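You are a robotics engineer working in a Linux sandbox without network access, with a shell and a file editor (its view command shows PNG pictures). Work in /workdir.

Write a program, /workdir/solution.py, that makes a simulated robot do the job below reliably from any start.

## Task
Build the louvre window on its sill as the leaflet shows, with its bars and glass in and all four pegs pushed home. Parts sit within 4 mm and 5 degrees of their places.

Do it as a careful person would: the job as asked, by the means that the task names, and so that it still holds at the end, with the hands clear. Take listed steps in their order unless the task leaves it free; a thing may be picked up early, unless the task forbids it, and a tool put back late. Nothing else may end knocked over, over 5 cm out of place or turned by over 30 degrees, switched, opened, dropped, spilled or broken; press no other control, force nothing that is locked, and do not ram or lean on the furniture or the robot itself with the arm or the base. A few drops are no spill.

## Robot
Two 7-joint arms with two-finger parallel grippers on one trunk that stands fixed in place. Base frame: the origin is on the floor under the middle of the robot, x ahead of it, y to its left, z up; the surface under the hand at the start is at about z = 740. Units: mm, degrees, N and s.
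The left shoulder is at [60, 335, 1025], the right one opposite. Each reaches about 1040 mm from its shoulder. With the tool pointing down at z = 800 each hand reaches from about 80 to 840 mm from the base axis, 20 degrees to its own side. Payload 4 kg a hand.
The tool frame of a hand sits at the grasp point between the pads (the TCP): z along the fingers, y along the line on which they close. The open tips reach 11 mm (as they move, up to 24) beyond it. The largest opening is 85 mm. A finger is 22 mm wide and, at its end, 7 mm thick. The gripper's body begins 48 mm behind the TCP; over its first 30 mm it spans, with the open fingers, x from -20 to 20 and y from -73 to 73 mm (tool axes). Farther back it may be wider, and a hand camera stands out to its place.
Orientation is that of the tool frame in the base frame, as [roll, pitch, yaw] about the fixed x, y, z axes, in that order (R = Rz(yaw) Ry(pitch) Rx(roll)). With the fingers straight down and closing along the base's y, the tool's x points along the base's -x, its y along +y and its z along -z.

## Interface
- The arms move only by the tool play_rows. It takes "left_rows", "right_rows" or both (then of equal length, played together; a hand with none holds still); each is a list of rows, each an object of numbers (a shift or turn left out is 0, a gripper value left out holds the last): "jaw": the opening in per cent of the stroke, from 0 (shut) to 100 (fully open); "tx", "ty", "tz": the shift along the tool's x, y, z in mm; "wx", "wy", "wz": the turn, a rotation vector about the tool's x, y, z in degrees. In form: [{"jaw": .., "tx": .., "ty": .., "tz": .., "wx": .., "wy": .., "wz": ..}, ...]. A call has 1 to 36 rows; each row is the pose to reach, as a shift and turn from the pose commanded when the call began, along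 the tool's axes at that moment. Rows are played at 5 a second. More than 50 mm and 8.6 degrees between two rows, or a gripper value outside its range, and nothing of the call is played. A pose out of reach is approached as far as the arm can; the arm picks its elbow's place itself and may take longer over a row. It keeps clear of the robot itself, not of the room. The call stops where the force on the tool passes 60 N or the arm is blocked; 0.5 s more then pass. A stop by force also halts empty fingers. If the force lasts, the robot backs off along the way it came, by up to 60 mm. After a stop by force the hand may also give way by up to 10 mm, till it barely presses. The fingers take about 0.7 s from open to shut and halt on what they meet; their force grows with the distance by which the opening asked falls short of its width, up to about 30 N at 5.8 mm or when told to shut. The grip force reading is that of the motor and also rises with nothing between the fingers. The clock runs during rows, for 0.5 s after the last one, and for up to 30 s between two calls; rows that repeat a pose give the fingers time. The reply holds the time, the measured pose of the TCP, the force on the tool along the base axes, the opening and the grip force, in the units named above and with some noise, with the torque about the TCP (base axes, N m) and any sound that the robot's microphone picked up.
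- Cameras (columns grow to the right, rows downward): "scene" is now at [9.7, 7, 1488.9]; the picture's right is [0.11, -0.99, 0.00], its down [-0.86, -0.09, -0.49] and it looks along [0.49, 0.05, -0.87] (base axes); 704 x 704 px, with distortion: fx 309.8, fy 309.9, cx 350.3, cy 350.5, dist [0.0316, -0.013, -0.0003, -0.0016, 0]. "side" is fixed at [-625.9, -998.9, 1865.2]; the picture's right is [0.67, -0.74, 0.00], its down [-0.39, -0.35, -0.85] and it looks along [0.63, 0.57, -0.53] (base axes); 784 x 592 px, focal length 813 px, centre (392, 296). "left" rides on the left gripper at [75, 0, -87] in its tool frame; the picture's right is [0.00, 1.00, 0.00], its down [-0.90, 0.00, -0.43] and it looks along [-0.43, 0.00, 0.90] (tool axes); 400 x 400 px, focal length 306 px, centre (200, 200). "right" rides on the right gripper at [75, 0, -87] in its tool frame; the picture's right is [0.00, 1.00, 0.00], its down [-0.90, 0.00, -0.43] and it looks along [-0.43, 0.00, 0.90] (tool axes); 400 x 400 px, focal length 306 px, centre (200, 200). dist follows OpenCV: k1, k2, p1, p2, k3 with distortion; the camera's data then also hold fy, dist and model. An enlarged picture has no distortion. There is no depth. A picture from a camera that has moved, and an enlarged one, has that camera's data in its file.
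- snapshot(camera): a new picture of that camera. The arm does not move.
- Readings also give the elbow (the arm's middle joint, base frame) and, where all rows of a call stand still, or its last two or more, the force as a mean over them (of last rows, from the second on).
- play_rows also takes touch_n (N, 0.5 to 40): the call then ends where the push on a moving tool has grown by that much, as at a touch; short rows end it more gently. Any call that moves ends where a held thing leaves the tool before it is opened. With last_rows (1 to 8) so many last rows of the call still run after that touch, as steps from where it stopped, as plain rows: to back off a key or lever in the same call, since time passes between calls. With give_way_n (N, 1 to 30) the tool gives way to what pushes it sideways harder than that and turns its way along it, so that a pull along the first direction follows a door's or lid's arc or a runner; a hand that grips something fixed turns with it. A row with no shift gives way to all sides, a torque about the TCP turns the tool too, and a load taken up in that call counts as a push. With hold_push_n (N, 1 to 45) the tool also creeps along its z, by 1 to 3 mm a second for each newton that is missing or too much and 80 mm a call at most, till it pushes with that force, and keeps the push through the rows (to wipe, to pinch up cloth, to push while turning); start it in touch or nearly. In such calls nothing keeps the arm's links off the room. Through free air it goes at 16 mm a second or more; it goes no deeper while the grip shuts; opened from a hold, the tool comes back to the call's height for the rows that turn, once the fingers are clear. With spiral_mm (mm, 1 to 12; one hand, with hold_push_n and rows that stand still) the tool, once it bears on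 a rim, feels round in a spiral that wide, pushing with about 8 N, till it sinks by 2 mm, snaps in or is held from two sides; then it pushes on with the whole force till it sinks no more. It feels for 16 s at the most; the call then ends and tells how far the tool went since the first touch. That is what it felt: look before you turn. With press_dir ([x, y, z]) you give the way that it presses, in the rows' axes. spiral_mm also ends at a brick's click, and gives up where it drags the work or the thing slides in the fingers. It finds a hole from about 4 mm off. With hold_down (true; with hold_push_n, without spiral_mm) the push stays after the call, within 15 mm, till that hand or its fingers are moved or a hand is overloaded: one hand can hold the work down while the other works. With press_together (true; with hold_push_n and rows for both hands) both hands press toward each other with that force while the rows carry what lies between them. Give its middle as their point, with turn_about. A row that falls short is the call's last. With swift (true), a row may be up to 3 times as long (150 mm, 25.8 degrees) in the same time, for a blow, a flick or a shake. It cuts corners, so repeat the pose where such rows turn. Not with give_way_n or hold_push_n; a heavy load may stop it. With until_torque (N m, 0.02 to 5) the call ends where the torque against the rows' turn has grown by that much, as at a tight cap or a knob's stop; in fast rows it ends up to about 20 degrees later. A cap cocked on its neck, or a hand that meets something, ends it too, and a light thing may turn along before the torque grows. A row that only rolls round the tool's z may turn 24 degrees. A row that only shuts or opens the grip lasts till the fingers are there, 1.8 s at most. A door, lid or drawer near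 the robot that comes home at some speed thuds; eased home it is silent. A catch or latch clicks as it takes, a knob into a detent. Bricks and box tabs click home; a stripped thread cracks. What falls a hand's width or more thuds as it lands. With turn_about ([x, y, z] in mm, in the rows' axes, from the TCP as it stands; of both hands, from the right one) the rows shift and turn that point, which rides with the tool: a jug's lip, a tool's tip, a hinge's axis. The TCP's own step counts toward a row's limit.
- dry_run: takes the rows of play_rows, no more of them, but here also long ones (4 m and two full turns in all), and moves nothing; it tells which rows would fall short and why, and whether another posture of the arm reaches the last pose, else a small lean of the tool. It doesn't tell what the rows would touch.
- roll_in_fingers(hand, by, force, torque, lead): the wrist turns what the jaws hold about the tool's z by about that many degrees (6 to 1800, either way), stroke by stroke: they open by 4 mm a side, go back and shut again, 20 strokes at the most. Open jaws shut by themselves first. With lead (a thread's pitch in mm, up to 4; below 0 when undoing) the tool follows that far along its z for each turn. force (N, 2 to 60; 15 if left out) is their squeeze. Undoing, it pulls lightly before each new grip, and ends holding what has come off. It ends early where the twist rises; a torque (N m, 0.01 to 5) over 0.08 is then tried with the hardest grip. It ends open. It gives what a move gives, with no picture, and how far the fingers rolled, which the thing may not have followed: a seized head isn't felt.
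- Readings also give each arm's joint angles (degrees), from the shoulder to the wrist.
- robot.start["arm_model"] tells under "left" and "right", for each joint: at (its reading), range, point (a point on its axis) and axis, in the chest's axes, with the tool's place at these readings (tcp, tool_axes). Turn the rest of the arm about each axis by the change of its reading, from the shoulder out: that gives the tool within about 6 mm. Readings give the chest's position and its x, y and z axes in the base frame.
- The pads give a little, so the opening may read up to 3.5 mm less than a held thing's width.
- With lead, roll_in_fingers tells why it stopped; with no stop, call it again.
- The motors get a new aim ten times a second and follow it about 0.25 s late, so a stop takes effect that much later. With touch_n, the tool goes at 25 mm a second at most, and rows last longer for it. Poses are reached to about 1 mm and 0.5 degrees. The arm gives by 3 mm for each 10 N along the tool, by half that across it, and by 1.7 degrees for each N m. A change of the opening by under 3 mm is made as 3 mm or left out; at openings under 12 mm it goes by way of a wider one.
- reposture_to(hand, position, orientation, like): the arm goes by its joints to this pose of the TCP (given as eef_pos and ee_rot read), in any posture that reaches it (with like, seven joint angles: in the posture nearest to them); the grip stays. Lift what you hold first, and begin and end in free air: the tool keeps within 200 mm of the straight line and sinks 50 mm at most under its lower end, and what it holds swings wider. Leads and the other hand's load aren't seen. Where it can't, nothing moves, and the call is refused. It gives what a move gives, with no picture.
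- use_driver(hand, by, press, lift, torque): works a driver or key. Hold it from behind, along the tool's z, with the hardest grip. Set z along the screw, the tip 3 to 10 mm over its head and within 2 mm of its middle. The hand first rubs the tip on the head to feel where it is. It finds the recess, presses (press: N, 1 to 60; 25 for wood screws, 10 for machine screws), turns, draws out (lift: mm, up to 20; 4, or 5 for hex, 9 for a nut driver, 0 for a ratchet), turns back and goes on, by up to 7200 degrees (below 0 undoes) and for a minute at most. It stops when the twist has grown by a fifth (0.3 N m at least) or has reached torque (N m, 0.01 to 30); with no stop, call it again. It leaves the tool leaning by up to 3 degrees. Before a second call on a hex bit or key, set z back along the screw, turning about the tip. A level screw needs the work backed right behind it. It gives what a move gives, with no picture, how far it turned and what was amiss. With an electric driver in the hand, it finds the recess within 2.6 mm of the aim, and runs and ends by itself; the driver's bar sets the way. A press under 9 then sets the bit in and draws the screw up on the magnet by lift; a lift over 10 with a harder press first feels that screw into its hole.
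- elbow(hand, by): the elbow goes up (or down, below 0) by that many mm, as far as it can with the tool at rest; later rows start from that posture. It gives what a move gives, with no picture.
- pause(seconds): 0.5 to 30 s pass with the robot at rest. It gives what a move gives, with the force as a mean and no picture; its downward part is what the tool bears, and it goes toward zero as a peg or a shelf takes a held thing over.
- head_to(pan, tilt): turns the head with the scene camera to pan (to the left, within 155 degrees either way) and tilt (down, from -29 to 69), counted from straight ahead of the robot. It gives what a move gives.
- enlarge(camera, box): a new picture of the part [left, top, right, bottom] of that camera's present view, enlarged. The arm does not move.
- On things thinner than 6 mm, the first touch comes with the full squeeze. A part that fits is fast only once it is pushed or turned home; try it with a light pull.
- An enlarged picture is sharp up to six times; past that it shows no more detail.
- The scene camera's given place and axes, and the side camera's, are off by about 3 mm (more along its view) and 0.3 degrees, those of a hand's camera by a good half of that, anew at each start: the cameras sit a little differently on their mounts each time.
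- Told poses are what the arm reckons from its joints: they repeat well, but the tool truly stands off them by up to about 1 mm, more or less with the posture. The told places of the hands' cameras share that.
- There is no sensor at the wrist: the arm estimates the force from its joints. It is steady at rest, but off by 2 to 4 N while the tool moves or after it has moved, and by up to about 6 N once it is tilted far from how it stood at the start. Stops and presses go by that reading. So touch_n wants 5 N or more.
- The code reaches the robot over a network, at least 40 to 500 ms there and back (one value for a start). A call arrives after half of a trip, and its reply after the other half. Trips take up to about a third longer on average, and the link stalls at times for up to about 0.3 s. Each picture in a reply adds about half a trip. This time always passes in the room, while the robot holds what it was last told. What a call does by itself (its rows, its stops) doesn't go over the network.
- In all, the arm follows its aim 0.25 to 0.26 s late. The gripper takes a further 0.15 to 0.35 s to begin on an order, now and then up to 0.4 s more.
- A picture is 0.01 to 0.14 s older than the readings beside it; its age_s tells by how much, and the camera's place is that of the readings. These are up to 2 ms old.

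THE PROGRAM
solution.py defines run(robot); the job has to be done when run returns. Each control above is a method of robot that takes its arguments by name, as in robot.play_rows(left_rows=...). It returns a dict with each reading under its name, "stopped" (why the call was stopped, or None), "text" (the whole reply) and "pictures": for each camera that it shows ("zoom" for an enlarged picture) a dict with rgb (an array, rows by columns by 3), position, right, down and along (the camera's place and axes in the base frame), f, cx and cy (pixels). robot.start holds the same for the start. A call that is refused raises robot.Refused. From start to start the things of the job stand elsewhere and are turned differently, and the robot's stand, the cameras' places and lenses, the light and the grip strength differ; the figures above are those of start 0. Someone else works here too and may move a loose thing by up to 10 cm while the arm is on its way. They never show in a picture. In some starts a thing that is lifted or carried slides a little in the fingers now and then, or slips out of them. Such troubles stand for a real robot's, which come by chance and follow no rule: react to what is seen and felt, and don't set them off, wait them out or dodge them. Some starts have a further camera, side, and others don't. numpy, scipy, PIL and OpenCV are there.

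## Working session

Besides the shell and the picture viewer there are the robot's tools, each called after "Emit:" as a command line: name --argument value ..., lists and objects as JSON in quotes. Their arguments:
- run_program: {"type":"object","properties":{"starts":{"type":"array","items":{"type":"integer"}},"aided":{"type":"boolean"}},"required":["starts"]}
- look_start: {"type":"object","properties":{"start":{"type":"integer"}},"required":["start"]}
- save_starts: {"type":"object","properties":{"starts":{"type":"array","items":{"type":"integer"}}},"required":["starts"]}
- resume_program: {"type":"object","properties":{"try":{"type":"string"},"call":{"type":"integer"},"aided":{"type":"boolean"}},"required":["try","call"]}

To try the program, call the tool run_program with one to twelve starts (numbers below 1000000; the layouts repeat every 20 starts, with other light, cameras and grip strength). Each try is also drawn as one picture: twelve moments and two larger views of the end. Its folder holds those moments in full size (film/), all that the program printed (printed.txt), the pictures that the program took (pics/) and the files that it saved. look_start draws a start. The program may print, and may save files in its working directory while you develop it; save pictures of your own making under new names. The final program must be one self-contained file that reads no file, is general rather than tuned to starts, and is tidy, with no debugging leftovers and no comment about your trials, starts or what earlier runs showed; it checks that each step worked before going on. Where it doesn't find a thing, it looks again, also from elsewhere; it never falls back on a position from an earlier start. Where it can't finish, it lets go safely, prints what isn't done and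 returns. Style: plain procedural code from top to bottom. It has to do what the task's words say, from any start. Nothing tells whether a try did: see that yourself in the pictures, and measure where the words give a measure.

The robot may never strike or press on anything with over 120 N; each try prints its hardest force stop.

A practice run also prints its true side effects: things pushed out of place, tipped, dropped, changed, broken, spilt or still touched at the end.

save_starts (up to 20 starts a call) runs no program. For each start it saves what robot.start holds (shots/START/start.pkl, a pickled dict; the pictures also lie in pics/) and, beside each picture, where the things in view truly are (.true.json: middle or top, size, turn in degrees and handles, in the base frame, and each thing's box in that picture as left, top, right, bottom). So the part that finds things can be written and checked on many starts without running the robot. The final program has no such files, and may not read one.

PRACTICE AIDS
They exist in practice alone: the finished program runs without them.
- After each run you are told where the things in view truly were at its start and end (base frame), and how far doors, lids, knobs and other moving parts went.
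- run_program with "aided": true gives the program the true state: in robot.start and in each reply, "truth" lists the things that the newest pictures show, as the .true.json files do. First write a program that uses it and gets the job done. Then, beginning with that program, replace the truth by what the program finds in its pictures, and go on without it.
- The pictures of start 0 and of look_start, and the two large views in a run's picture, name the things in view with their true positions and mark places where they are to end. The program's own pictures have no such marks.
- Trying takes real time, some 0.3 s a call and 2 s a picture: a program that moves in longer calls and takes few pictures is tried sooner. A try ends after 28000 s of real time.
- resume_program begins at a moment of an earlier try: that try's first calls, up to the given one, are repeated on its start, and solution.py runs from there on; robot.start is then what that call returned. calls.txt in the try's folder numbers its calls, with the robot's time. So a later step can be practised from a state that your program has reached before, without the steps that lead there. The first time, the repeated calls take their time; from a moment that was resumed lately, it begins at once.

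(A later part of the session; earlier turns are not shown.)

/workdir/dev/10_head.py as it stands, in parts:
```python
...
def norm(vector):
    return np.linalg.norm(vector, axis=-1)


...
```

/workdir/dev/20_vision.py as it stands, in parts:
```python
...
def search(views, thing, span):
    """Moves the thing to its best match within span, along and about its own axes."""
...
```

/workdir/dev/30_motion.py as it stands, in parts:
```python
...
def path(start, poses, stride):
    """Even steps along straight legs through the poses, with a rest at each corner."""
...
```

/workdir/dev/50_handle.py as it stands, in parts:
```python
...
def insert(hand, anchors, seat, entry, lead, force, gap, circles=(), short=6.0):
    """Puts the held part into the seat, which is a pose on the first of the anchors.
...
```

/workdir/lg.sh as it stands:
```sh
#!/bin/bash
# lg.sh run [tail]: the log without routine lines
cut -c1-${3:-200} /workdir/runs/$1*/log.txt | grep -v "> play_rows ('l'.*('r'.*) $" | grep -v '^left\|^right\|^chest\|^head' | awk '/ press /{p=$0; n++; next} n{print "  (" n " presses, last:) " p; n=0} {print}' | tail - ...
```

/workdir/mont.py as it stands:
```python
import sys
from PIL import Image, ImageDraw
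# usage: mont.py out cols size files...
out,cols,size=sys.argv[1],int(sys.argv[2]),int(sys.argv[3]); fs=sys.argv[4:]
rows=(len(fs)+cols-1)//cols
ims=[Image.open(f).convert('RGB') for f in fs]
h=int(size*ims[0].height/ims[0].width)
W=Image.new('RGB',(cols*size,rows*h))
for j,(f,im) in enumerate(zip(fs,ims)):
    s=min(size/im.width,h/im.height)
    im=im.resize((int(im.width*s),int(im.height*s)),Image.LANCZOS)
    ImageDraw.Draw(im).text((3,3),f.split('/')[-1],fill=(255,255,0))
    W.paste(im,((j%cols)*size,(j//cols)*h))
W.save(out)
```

```bash
cd /workdir; awk '$1>=247 && $1<=260' runs/035_start47/log.txt | cut -c1-220; ./lg.sh 026_start47 28 200
```

```text
247 sight [246, 247] [-0.6 -0.2 -0.0 0.0 0.5 0.1] held [1.00] [1.00 0.00] anchors [1.00 1.00] ['[-0.3 0.2 -0.7]', '[0.0 0.1 -0.0]']
249 lined [0.13 0.23 -0.20] [0.08 -0.02 -0.33] [9.5, 46.8, -43.5, 115.2, 74.0, 41.6, 73.7]
249 in [-34.87 0.52 -0.21 0.08 -0.02 -0.33] [-0.3 0.0 -0.1]
250    > play_rows ('r', '[459.5 -86.2 777.3]', '[1.5 1.1 -1.0]', 14.3) stopped in row 11 (right hand): TOUCH
251 in [-20.31 0.53 -0.28 -0.02 0.18 -0.25] [1.5 1.0 -1.0]
251 press [0.0 0.0 0.0 0.0 0.0 0.0] [0.0 0.0 0.0 0.0 0.0 0.0] [0.0 0.0 0.0 0.0 0.0 0.0] [-179.9, -27.2, -92.1] [180.0, 14.3, 177.6]
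252 press [-0.1 0.0 0.0 -0.1 0.0 -0.2] [0.1 0.0 0.0 2.3 -0.1 0.2] [0.1 0.2 0.2 -4.2 -0.8 -0.4] [-179.9, -27.2, -92.1] [180.0, 14.4, 177.7]
253    > play_rows ('l', '[657.3 -82.9 783.9]', '[2.5 -2.6 1.2]', 0.0) ('r', '[459.6 -86.5 777.4]', '[-7.3 -1.9 1.8]', 14.3) 
253 press [0.8 0.4 0.1 0.1 -0.3 0.1] [-0.6 -0.4 -0.1 4.3 0.0 -0.1] [3.0 -0.2 0.6 -8.8 -2.9 2.8] [-179.7, -27.2, -92.0] [-179.9, 14.3, 177.6]
254    > play_rows ('l', '[657.9 -82.4 783.4]', '[3.7 -0.9 0.9]', 0.0) ('r', '[462.1 -87.6 777.9]', '[-6.9 -2.2 1.8]', 14.3) 
254 press [1.4 0.9 -0.4 2.6 -1.4 0.6] [-2.4 -1.1 0.5 4.0 0.7 -0.2] [4.2 1.5 0.3 -8.4 -3.2 2.8] [-179.6, -27.1, -91.9] [-179.9, 14.5, 177.6]
255    > play_rows ('l', '[657.9 -82.2 783.5]', '[7.2 -2.4 -1.4]', 0.0) ('r', '[462.5 -87.8 777.6]', '[-13.1 -2.5 1.8]', 14.3) 
255 press [1.4 1.1 -0.3 3.0 -1.6 0.3] [-4.5 -1.4 0.6 7.7 0.9 0.2] [7.7 0.0 -2.0 -14.6 -3.5 2.8] [-179.4, -27.1, -91.8] [-179.8, 14.0, 177.7]
256 eased 1.7 of 0.0 [1.5 1.1 -0.3 3.0 -1.8 0.0] [0.3 1.7 1.6 0.5 -2.2 -1.4] [8.2, 47.6, -43.4, 112.7, 72.7, 42.0, 77.6]
452 ==== SAVE left_head_peg call 452
454 spot peg block [454] [453.9 -350.7 777.0][-0.00 0.00 28.68] [-0.4 -0.1 -0.0 -0.0 0.0 -0.0] 0.95
456 grip peg [0.6 -0.8 -0.3 -0.1 0.0 0.3] [-67.1, 76.3, -85.0, 127.6, 80.3, 60.6, 148.7]
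457 aside [0.0 0.0 0.0] roll 10
461 backed [12.1 -0.1 -2.7] [0.0 0.6 0.6] [-6.2, 32.5, -39.0, 73.1, 20.0, 81.2, 49.4] [280.1, 361.0, 1381.9]
464 sight [463, 464] [-0.5 -0.5 -0.5 0.1 0.4 0.3] held [0.97 0.00] anchors [0.98 1.00] True ['[-0.0 -0.3 -0.3]', '[-0.1 -0.0 -0.1]']
467 lined [-0.07 -0.65 0.54] [-0.06 0.21 -0.11] [37.5, 45.3, -55.2, 62.4, 49.4, 84.3, 103.8]
467 in [-35.17 -0.54 0.73 -0.06 0.21 -0.11] [-0.5 -0.3 -1.5]
468    > play_rows ('r', '[413.3 173.0 1016.8]', '[-2.1 -0.3 -1.4]', 14.8) stopped in row 11 (right hand): TOUCH
469 in [-21.17 0.44 0.04 -0.06 0.41 -0.11] [-2.1 -0.4 -1.6]
  (24 presses, last:) 496 press [-0.2 0.3 1.8 52.3 9.0 0.5] [-11.0 -6.2 -5.0 28.1 -4.0 0.4] [23.9 4.1 4.4 -28.7 -8.8 3.9] [-178.6, -0.1, -80.4] [179.5, 16.9, -170.3]
497 eased [0.4 0.3 1.2 51.0 8.7 0.1] [4.1 -2.5 -2.0 -2.6 0.2 -0.2]
502 spot sill [502] [556.9 55.5 780.0][-0.00 -0.00 9.17] [0.1 -0.1 -0.0 0.0 -0.0 -0.0] 0.88
502 inspect peg 502 [0.7 0.1 0.1 -0.0 0.0 -0.0] [1.00 0.66 0.58 0.39 0.30 0.39 0.34 0.30]
502 ==== SAVE right_head_peg call 502
504 spot peg block [504] [453.9 -351.1 777.0][-0.00 0.00 28.76] [-0.1 -0.3 -0.0 0.0 0.0 0.1] 0.95
506 grip peg [-0.1 -0.4 -0.2 0.2 -0.0 -0.0] [-63.2, 72.0, -82.1, 132.0, 82.7, 55.3, 140.7]
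507 aside [0.0 0.0 0.0] roll 10
511 backed [12.1 -0.9 -2.3] [0.9 -0.4 0.7] [18.5, 45.4, -32.2, 50.6, 10.5, 74.2, 39.9] [344.0, 242.1, 1323.1]
514 sight [513, 514] [-0.7 -1.1 -0.4 0.2 0.4 0.3] held [0.97 0.00] anchors [0.95 1.00] True ['[0.1 -0.7 -0.1]', '[-0.1 -0.3 -0.0]']
517 lined [-0.03 -0.37 0.70] [-0.05 0.18 -0.17] [-15.7, 28.2, -73.8, 98.7, 40.3, 67.1, 121.1]
517 in [-35.09 -0.21 0.85 -0.05 0.18 -0.17] [0.6 0.7 -0.5]
518    > play_rows ('r', '[458.9 -101.7 1017.6]', '[-1.4 -0.4 -1.6]', 14.8) stopped in row 11 (right hand): TOUCH
519 in [-20.21 -0.17 0.20 -0.15 0.28 -0.10] [-1.4 -0.3 -1.7]
  (19 presses, last:) 540 press [1.9 2.2 1.8 53.9 9.1 0.6] [-16.1 -9.5 -3.1 13.0 0.1 1.6] [24.2 4.0 3.6 -28.7 -7.8 2.8] [-178.6, -18.9, -80.2] [-179.5, 18.8, -170.2]
541 eased [1.7 2.1 1.3 52.6 9.3 0.2] [3.9 0.2 0.2 -4.8 -1.4 0.6]
546 spot sill [546] [556.9 55.5 780.0][-0.00 -0.00 9.17] [0.0 0.0 -0.0 -0.0 -0.0 0.0] 0.87
546 inspect peg 546 [1.0 0.6 -0.1 0.0 -0.0 -0.0] [1.00 0.48 0.42 0.25 0.29 0.34 0.18 0.17]
```

```bash
cd /workdir; awk '$1>=292 && $1<=312' runs/035_start41/log.txt | cut -c1-230 | grep -v "> play_rows ('l'.*('r'.*) $" | head -50; sed -n 292,306p runs/035_start41/calls.txt; echo; grep -n "spot sill\|SAVE" runs/026_start47/log.txt | cut -c1-150 | sed -n 16,32p
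```

```text
292 spot sill [292] [604.4 59.7 780.0][0.00 0.00 -2.75] [0.6 0.0 0.0 0.0 0.0 -0.3] 0.97
292 inspect peg 292 [-3.0 0.2 -0.2 0.0 -0.0 -0.0] [1.00]
292 ==== SAVE peg1_4 call 292
293 spot head rail [293] [402.3 63.9 772.0][-0.00 -0.00 -1.63] [-0.1 -0.0 -0.0 -0.0 -0.0 -0.0] 0.99
294 spot head rail [294] [402.5 63.9 772.0][0.00 -0.00 -1.62] [0.1 0.0 -0.0 0.0 0.0 0.0] 0.99
295 STRAIN left [0.0 26.2 0.0]
298 backed [12.2 0.7 -2.5] [2.8 1.9 -1.0] [2.7, 61.1, -23.1, 58.4, 22.6, 64.1, 68.4] [427.0, 319.1, 1230.0]
299    > play_rows ('r', '[491.8 203.3 805.4]', '[-2.2 -1.8 -0.5]', 0.0) stopped in row 5 (right hand): TOUCH
300 TROUBLE something is in the way of the right hand
300 time_s: 568.1
300 ==== SAVE trouble300 call 300
303 STRAIN left [19.9 0.0 0.0]
306 spot sill [306] [598.5 64.8 780.0][0.00 0.00 -0.63] [-6.1 4.8 0.0 0.0 -0.0 2.1] 0.42
307 spot sill [307] [570.8 65.1 780.0][0.00 0.00 -0.62] [-33.8 3.7 -0.0 0.0 0.0 2.1] 0.89
308 spot sill [308] [570.8 65.1 780.0][0.00 0.00 -0.61] [0.0 0.1 0.0 0.0 0.0 0.0] 0.95
309 spot sill [309] [570.9 65.1 780.0][0.00 0.00 -0.62] [0.1 -0.0 0.0 0.0 0.0 -0.0] 0.95
309 inspect peg 309 [-2.7 0.1 -0.2 -0.0 -0.0 -0.0] [1.00]
309 ==== SAVE peg1_5 call 309
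310 spot head rail [310] [402.3 63.9 772.0][-0.00 -0.00 -1.62] [-0.1 -0.0 -0.0 -0.0 -0.0 0.0] 0.99
311 spot head rail [311] [402.5 64.0 772.0][0.00 -0.00 -1.62] [0.2 0.1 -0.0 0.0 0.0 -0.0] 0.99
292 549.5 s enlarge
293 550.0 s enlarge
294 550.7 s enlarge
295 557.0 s play_rows
296 561.9 s play_rows
297 564.1 s play_rows
298 566.6 s play_rows
299 568.1 s play_rows
300 569.3 s pause
301 569.5 s enlarge
302 569.7 s enlarge
303 570.0 s enlarge
304 575.1 s play_rows
305 581.4 s play_rows
306 581.6 s enlarge

89:162 spot sill [162] [584.9 47.7 780.0][-0.00 0.00 -1.22] [-0.0 -0.1 -0.0 0.0 -0.0 0.0] 0.99
91:162 ==== SAVE left_sill_peg call 162
147:210 spot sill [210] [585.8 48.1 780.0][-0.00 0.00 -1.64] [0.9 0.3 0.0 0.0 -0.0 -0.4] 0.97
149:210 ==== SAVE right_sill_peg call 210
185:253 spot sill [253] [577.1 50.7 780.0][-0.00 0.00 -1.70] [-8.7 2.4 0.0 0.0 0.0 -0.1] 0.33
186:254 spot sill [254] [556.8 55.5 780.0][-0.00 0.00 9.18] [-29.2 6.7 0.0 -0.0 -0.0 10.8] 0.94
187:255 spot sill [255] [556.9 55.5 780.0][-0.00 0.00 9.17] [0.2 -0.0 -0.0 0.0 -0.0 -0.0] 0.98
188:256 spot sill [256] [556.9 55.5 780.0][-0.00 0.00 9.17] [0.0 -0.0 -0.0 0.0 -0.0 0.0] 0.97
190:256 ==== SAVE glass_blade_1 call 256
198:274 spot sill [274] [556.9 55.6 780.0][-0.00 0.00 9.17] [-0.0 0.1 -0.0 -0.0 -0.0 -0.0] 0.89
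200:274 ==== SAVE glass_blade_2 call 274
208:293 spot sill [293] [556.9 55.5 780.0][-0.00 0.00 9.17] [-0.0 -0.0 -0.0 -0.0 -0.0 -0.0] 0.88
210:293 ==== SAVE glass_blade_3 call 293
218:310 spot sill [310] [556.9 55.5 780.0][-0.00 0.00 9.17] [0.0 -0.0 -0.0 -0.0 -0.0 0.0] 0.86
220:310 ==== SAVE head_rail call 310
221:311 spot sill [311] [556.9 55.5 780.0][-0.00 -0.00 9.17] [0.0 0.0 0.0 -0.0 -0.0 -0.0] 0.88
233:364 spot sill [364] [556.9 55.5 780.0][-0.00 -0.00 9.17] [-0.0 -0.0 0.0 0.0 -0.0 -0.0] 0.88
```

```bash
cd /workdir; grep -l "slipped" runs/*/log.txt runs/*/printed.txt; ./lg.sh 026_start40 16 220; echo; ./lg.sh 035_start55 22 220; sed -n 70,82p runs/035_start55/calls.txt; python mont.py /tmp/a.png 3 520 runs/035_start55/ov0078.jpg runs/035_start55/ov0080.jpg runs/035_start55/ov0085.jpg $(ls runs/026_start40/ov*.jpg | tail -3)
```

```text
runs/022_start22/log.txt
runs/026_start40/log.txt
runs/035_start55/log.txt
runs/022_start22/printed.txt
runs/026_start40/printed.txt
runs/035_start55/printed.txt
108 inspect bar 108 [-0.0 0.0 -0.0 -0.1 -1.3 0.0] [0.99]
108 ==== SAVE bar_5 call 108
110 spot bar rack [110] [497.3 -214.1 780.0][0.00 -0.00 3.73] [0.1 -0.1 0.0 -0.0 -0.0 0.1] 1.00
112 grip bar [0.2 0.8 0.6 0.1 0.0 0.2] [-5.4, 22.6, -29.3, 96.8, 24.7, 44.2, 148.5]
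118 sight [117, 118] [-0.5 0.5 0.4 -0.0 0.1 0.0] held [1.00 1.00] anchors [0.98 1.00] True ['[0.1 0.4 -0.0]', '[0.1 0.1 -0.2]']
119 lined [-0.02 -0.53 -0.10] [0.03 0.03 0.15] [19.3, 24.3, -31.6, 87.4, 32.1, 58.1, 124.7]
119 in [-0.07 -0.52 34.90 0.03 0.03 0.15] [0.3 0.3 -2.0]
120    > play_rows ('r', '[517.9 -26.7 1020.3]', '[3.2 -0.9 -0.2]', 0.0) stopped in row 8 (right hand): TOUCH
120 ASTRAY bar 5 the bar slipped out of the fingers
120 ==== SAVE astray120 call 120
123    > play_rows ('r', '[514.8 -26.3 1088.2]', '[-1.0 -0.8 0.2]', 0.0) stopped in row 3 (right hand): the held thing left the tool
124 SHORT right [135.7 364.7 91.9 -6.9 -21.5 -34.9] [18.7, 22.2, -33.2, 79.0, 29.2, 67.3, 129.2]
124 TROUBLE the right arm did not get where it was sent
124 time_s: 243.5
stopped in row 3 (right hand): the held thing left the tool; the commanded pose is now the measured one
124 ==== SAVE trouble call 124

62 sight [61, 62] [-1.6 0.1 0.2 0.1 0.2 -0.0] held [1.00] [1.00 1.00] anchors [0.97 1.00] ['[0.1 0.1 0.2]', '[-0.1 -0.0 0.1]']
63 lined [-0.05 -0.58 -0.02] [0.00 -0.06 0.33] [27.7, 44.0, -46.7, 60.6, 49.9, 75.9, 116.9]
63 in [-0.12 -0.57 34.98 0.00 -0.06 0.33] [-0.2 1.4 -0.6]
64    > play_rows ('r', '[550.1 104.2 991.9]', '[-1.3 1.5 7.1]', 9.9) 
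64 in [0.11 -0.30 0.08 0.00 -0.06 0.33] [-1.3 1.5 7.1]
69 spot sill [69] [558.3 59.1 780.0][-0.00 0.00 -8.28] [-0.0 0.0 -0.0 -0.0 0.0 -0.0] 1.00
69 inspect bar 69 [0.0 0.0 0.0 -0.5 1.5 -0.0] [1.00]
69 ==== SAVE bar3_0 call 69
71 spot bar rack [71] [479.4 -217.3 780.0][-0.00 0.00 -0.64] [0.1 -0.2 0.0 0.0 -0.0 -0.0] 0.98
73 grip bar [-0.0 -0.5 0.1 0.1 0.1 0.3] [-25.3, 14.3, -54.8, 112.5, 32.3, 43.4, 131.6]
76    > play_rows ('r', '[544.4 61.4 1060.5]', '[-1.1 0.3 -0.4]', 0.0) stopped in row 9 (right hand): the held thing left the tool
77 TROUBLE the bar slipped out of the fingers
77 time_s: 149.9
77 ==== SAVE trouble77 call 77
82 spot sill [82] [558.4 59.0 780.0][-0.00 0.00 -8.28] [0.0 -0.0 -0.0 -0.0 0.0 -0.0] 0.99
82 inspect bar 82 [-0.0 -0.0 -0.0 1.2 -1.6 0.0] [0.33]
83 spot bar rack [83] [480.0 -217.5 780.0][-0.00 0.00 -0.62] [0.6 -0.2 0.0 -0.0 -0.0 0.0] 0.93
84 spot bar rack [84] [480.1 -217.4 780.0][-0.00 0.00 -0.61] [0.1 0.1 -0.0 -0.0 0.0 0.0] 1.00
85 stray bar 85 0.23157894736842105
85 GAVE UP cannot find the bar
85 time_s: 155.9
85 ==== SAVE trouble85 call 85
70 136.6 s play_rows
71 137.0 s enlarge
72 138.5 s play_rows
73 141.7 s play_rows
74 143.4 s play_rows
75 145.5 s play_rows
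76 148.2 s play_rows
77 149.9 s play_rows
78 150.2 s enlarge
79 150.8 s enlarge
80 151.3 s enlarge
81 155.9 s play_rows
82 156.3 s enlarge
```

View /tmp/a.png

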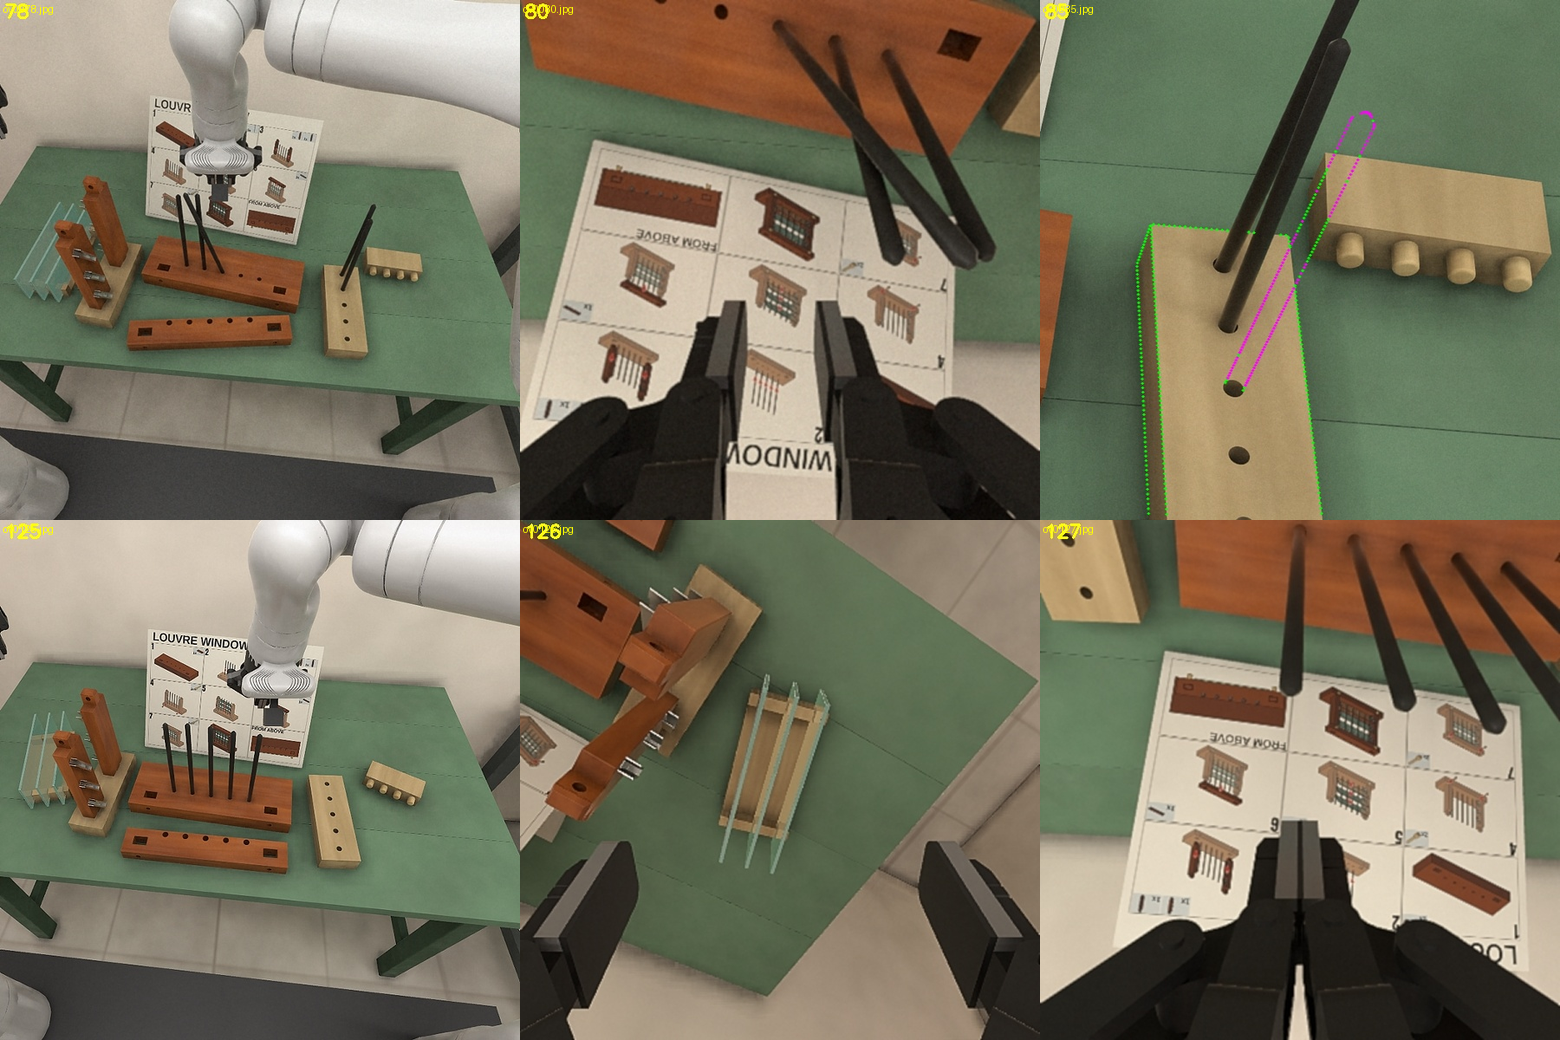

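```bash
cd /workdir; grep -n -B8 -A3 "slipped" runs/022_start22/log.txt | cut -c1-200 | head -30; echo; grep -h "sight" runs/0[23]*/log.txt | python -c "
import sys,re
import numpy as np
n=0
for l in sys.stdin:
    m=re.search(r'\] \[([-0-9. ]+)\] held',l)
    if m:
        v=np.array(m.group(1).split(),float); n+=1
        if np.linalg.norm(v[:3])>4: print(l[:120])
print(n)"; grep -c sight runs/0[23]*/log.txt | tr '\n' ' '
```

```text
175-179 in [-0.16 -0.37 76.13 0.38 0.11 -0.09] [0.3 3.0 -4.8]
176-181 in [0.57 -0.82 -1.81 0.10 0.01 -0.16] [-1.0 5.2 2.0]
177-185 spot sill [185] [554.9 41.8 780.0][-0.00 0.00 5.99] [-0.1 -0.0 -0.0 0.0 -0.0 -0.0] 0.88
178-185 inspect glass blade 185 [-0.6 -1.4 0.0 0.0 -0.2 -0.0] 0.57
179-185 ==== SAVE head_rail call 185
180-187 spot head rail [187] [351.3 71.5 771.9][-0.10 -0.10 5.31] [0.5 -0.6 -0.0 0.0 0.0 0.0] 0.97
181-189 grip head rail [-0.6 -0.2 0.0 0.0 0.1 0.1] [31.4, 38.4, -13.9, 117.2, 19.6, 26.4, 24.8]
182-192    > play_rows ('l', '[352.2 71.7 902.0]', '[1.0 0.1 -1.0]', 0.3) stopped in row 3 (left hand): the held thing left the tool
183:192 TROUBLE the head rail slipped out of the fingers
184-192 time_s: 599.6
185-left_eef_pos: [352.2, 71.7, 902.0]
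186-left_ee_rot: [-179.9, 0.2, -84.6]

177 sight [176, 177] [-1.2 -1.5 4.4 -0.2 -0.2 -0.4] held [1.00 0.81] anchors [0.54 0.87 0.43 0.80 0.44 0.74] True ['[-0.
284 sight [283, 284] [-0.5 0.4 7.1 0.3 -0.3 0.0] held [0.97 0.85] anchors [0.82 0.88 0.27 0.79 0.10 0.84] True ['[0.3 -0
303 sight [302, 303] [-0.6 0.1 6.6 0.2 -0.1 0.1] held [1.00 0.86] anchors [0.51 0.90 0.35 0.75 0.38 0.76] True ['[0.0 0.
43 sight [42, 43] [0.5 0.3 5.9 0.2 0.7 -0.0] held [0.97 0.99] anchors [0.99 0.99] True ['[0.3 -0.5 -0.2]', '[-0.1 -0.0 0
50 sight [49, 50] [0.6 0.5 5.4 0.1 1.7 -0.0] held [1.00 0.99] anchors [1.00 1.00] True ['[0.5 -0.5 -0.2]', '[-0.1 -0.0 0
59 sight [58, 59] [0.6 -0.1 4.4 -0.0 1.5 0.0] held [1.00 0.96] anchors [1.00 1.00] True ['[0.3 -0.6 -0.1]', '[-0.1 -0.0 
68 sight [67, 68] [1.7 0.3 6.3 -0.2 0.4 0.1] held [1.00 0.99] anchors [0.98 1.00] True ['[0.5 -0.4 -0.0]', '[-0.1 -0.0 0
175 sight [174, 175] [-1.9 0.9 5.0 0.5 -0.2 0.3] held [0.91 0.91] anchors [0.99 1.00] True ['[-0.0 -0.1 -0.3]', '[-0.0 -
301 sight [300, 301] [-3.2 0.3 3.1 -0.1 2.2 -0.0] held [1.00 0.96] anchors [0.75 0.96 0.28 0.00 0.00 0.89] True ['[0.5 -
149 sight [148, 149] [-0.7 -0.1 4.0 -0.0 0.1 0.4] held [0.96 0.83] anchors [0.99 1.00] True ['[-0.0 0.6 -0.6]', '[0.1 0.
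146 sight [145, 146] [-2.1 0.0 4.3 0.1 0.2 0.6] held [0.98 0.89] anchors [1.00 1.00] True ['[0.5 0.2 -0.4]', '[-0.0 0.1 
272 sight [271, 272] [-1.9 -0.5 4.2 -0.1 -0.4 -0.2] held [1.00 0.82] anchors [0.77 0.95 0.10 0.76 0.00 0.72] True ['[0.4
307 sight [306, 307] [-2.1 -0.1 4.4 -0.3 -0.1 -0.2] held [1.00 0.86] anchors [0.58 0.87 0.36 0.82 0.48 0.64] True ['[-0.
154 sight [153, 154] [-1.3 -0.3 3.8 -0.0 -0.2 0.0] held [0.89 0.94] anchors [1.00 1.00] True ['[0.2 0.1 -0.3]', '[-0.1 0
155 sight [154, 155] [-2.5 -0.8 3.2 -0.1 0.2 0.1] held [0.98 0.95] anchors [0.99 1.00] True ['[0.7 0.7 -0.5]', '[0.0 0.0
153 sight [152, 153] [-1.8 0.1 4.5 -0.1 0.1 0.4] held [0.99 0.88] anchors [1.00 1.00] True ['[0.4 0.8 -0.7]', '[0.0 0.1 
390 sight [389, 390] [-1.4 0.2 6.6 0.1 0.1 0.1] held [0.99 0.98] anchors [0.00 0.76 0.00 0.79 0.00 0.78] True ['[0.0 0.0
152 sight [151, 152] [-0.5 -1.0 4.1 -0.1 0.1 0.5] held [0.97 0.89] anchors [1.00 1.00] True ['[0.1 -0.1 -0.5]', '[-0.1 0
154 sight [153, 154] [-0.6 -0.2 4.5 0.1 -0.1 0.4] held [0.99 0.84] anchors [1.00 1.00] True ['[0.1 -0.1 -0.3]', '[-0.1 0
151 sight [150, 151] [-9.6 0.2 -12.7 0.6 2.2 0.0] held [0.47 0.67] anchors [0.66 0.76] True ['[0.5 0.7 -0.3]', '[-0.1 0.
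154 sight [153, 154] [-2.5 -0.8 4.1 -0.1 0.2 0.2] held [0.98 0.94] anchors [1.00 1.00] True ['[0.0 -0.3 -0.1]', '[-0.0 0
158 sight [157, 158] [-3.0 0.0 3.7 -0.2 0.2 0.2] held [0.95] [0.97 0.93] anchors [0.98 1.00] ['[1.6 0.6 0.3]', '[0.0 -0.
155 sight [154, 155] [1.1 0.2 9.4 -0.2 -0.4 0.6] held [0.91] [0.96 0.89] anchors [1.00 1.00] ['[0.5 0.8 -0.5]', '[0.0 0.
158 sight [157, 158] [-0.0 -0.6 9.3 0.3 -0.2 0.1] held [0.91] [0.95 0.89] anchors [0.99 1.00] ['[0.1 0.0 -0.5]', '[-0.0 
155 sight [154, 155] [-0.9 -0.4 4.5 -0.0 -0.0 0.4] held [0.90] [0.96 0.86] anchors [1.00 1.00] ['[-0.4 -0.7 -0.5]', '[-0
153 sight [152, 153] [-2.1 -0.2 5.1 -0.1 0.1 0.4] held [0.92] [0.96 0.90] anchors [0.96 1.00] ['[0.7 1.1 -0.6]', '[-0.1 
156 sight [155, 156] [1.4 0.6 6.4 -0.3 -0.8 -0.4] held [0.96] [0.94 0.97] anchors [0.99 0.98] ['[0.5 0.3 -0.2]', '[0.1 0
154 sight [153, 154] [-1.6 -0.6 4.2 -0.1 0.2 0.3] held [0.92] [0.93 0.91] anchors [0.97 1.00] ['[0.3 -0.1 -0.1]', '[-0.1
343
runs/020_start22/log.txt:1 runs/021_start22/log.txt:1 runs/022_start22/log.txt:5 runs/023_start23/log.txt:13 runs/023_start25/log.txt:21 runs/023_start27/log.txt:8 runs/023_start28/log.txt:17 runs/024_start25/log.txt:0 runs/025_start23/log.txt:0 runs/026_start40/log.txt:5 runs/026_start41/log.txt:8 runs/026_start42/log.txt:15 runs/026_start43/log.txt:15 runs/026_start44/log.txt:15 runs/026_start45/log.txt:0 runs/026_start46/log.txt:15 runs/026_start47/log.txt:15 runs/026_start48/log.txt:15 runs/026_start49/log.txt:7 runs/026_start50/log.txt:6 runs/026_start51/log.txt:15 runs/027_start46/log.txt:0 runs/028_start46/log.txt:0 runs/029_start46/log.txt:0 runs/030_start46/log.txt:0 runs/031_start46/log.txt:0 runs/033_start46/log.txt:1 runs/034_start46/log.txt:1 runs/035_start40/log.txt:8 runs/035_start41/log.txt:10 runs/035_start43/log.txt:41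 runs/035_start45/log.txt:11 runs/035_start47/log.txt:9 runs/035_start49/log.txt:11 runs/035_start50/log.txt:7 runs/035_start52/log.txt:10 runs/035_start53/log.txt:8 runs/035_start54/log.txt:15 runs/035_start55/log.txt:2 runs/035_start56/log.txt:11 runs/036_start40/log.txt:1 runs/037_start47/log.txt:0 
```

```bash
cd /workdir; rm -rf bak3; cp -r dev bak3; python - <<'E'
import sys; sys.path.insert(0,'/workdir')
from sub import *
print(open('sub.py').read())
E
```

```text
def sub(path, old, new, count=1):
    path='/workdir/dev/'+path; s=open(path).read(); assert old in s, (path, old); open(path,'w').write(s.replace(old,new,count))
def between(path, a, b, new):
    path='/workdir/dev/'+path; s=open(path).read(); i=s.index(a); j=s.index(b,i) if b else len(s); open(path,'w').write(s[:i]+new+s[j:])
```

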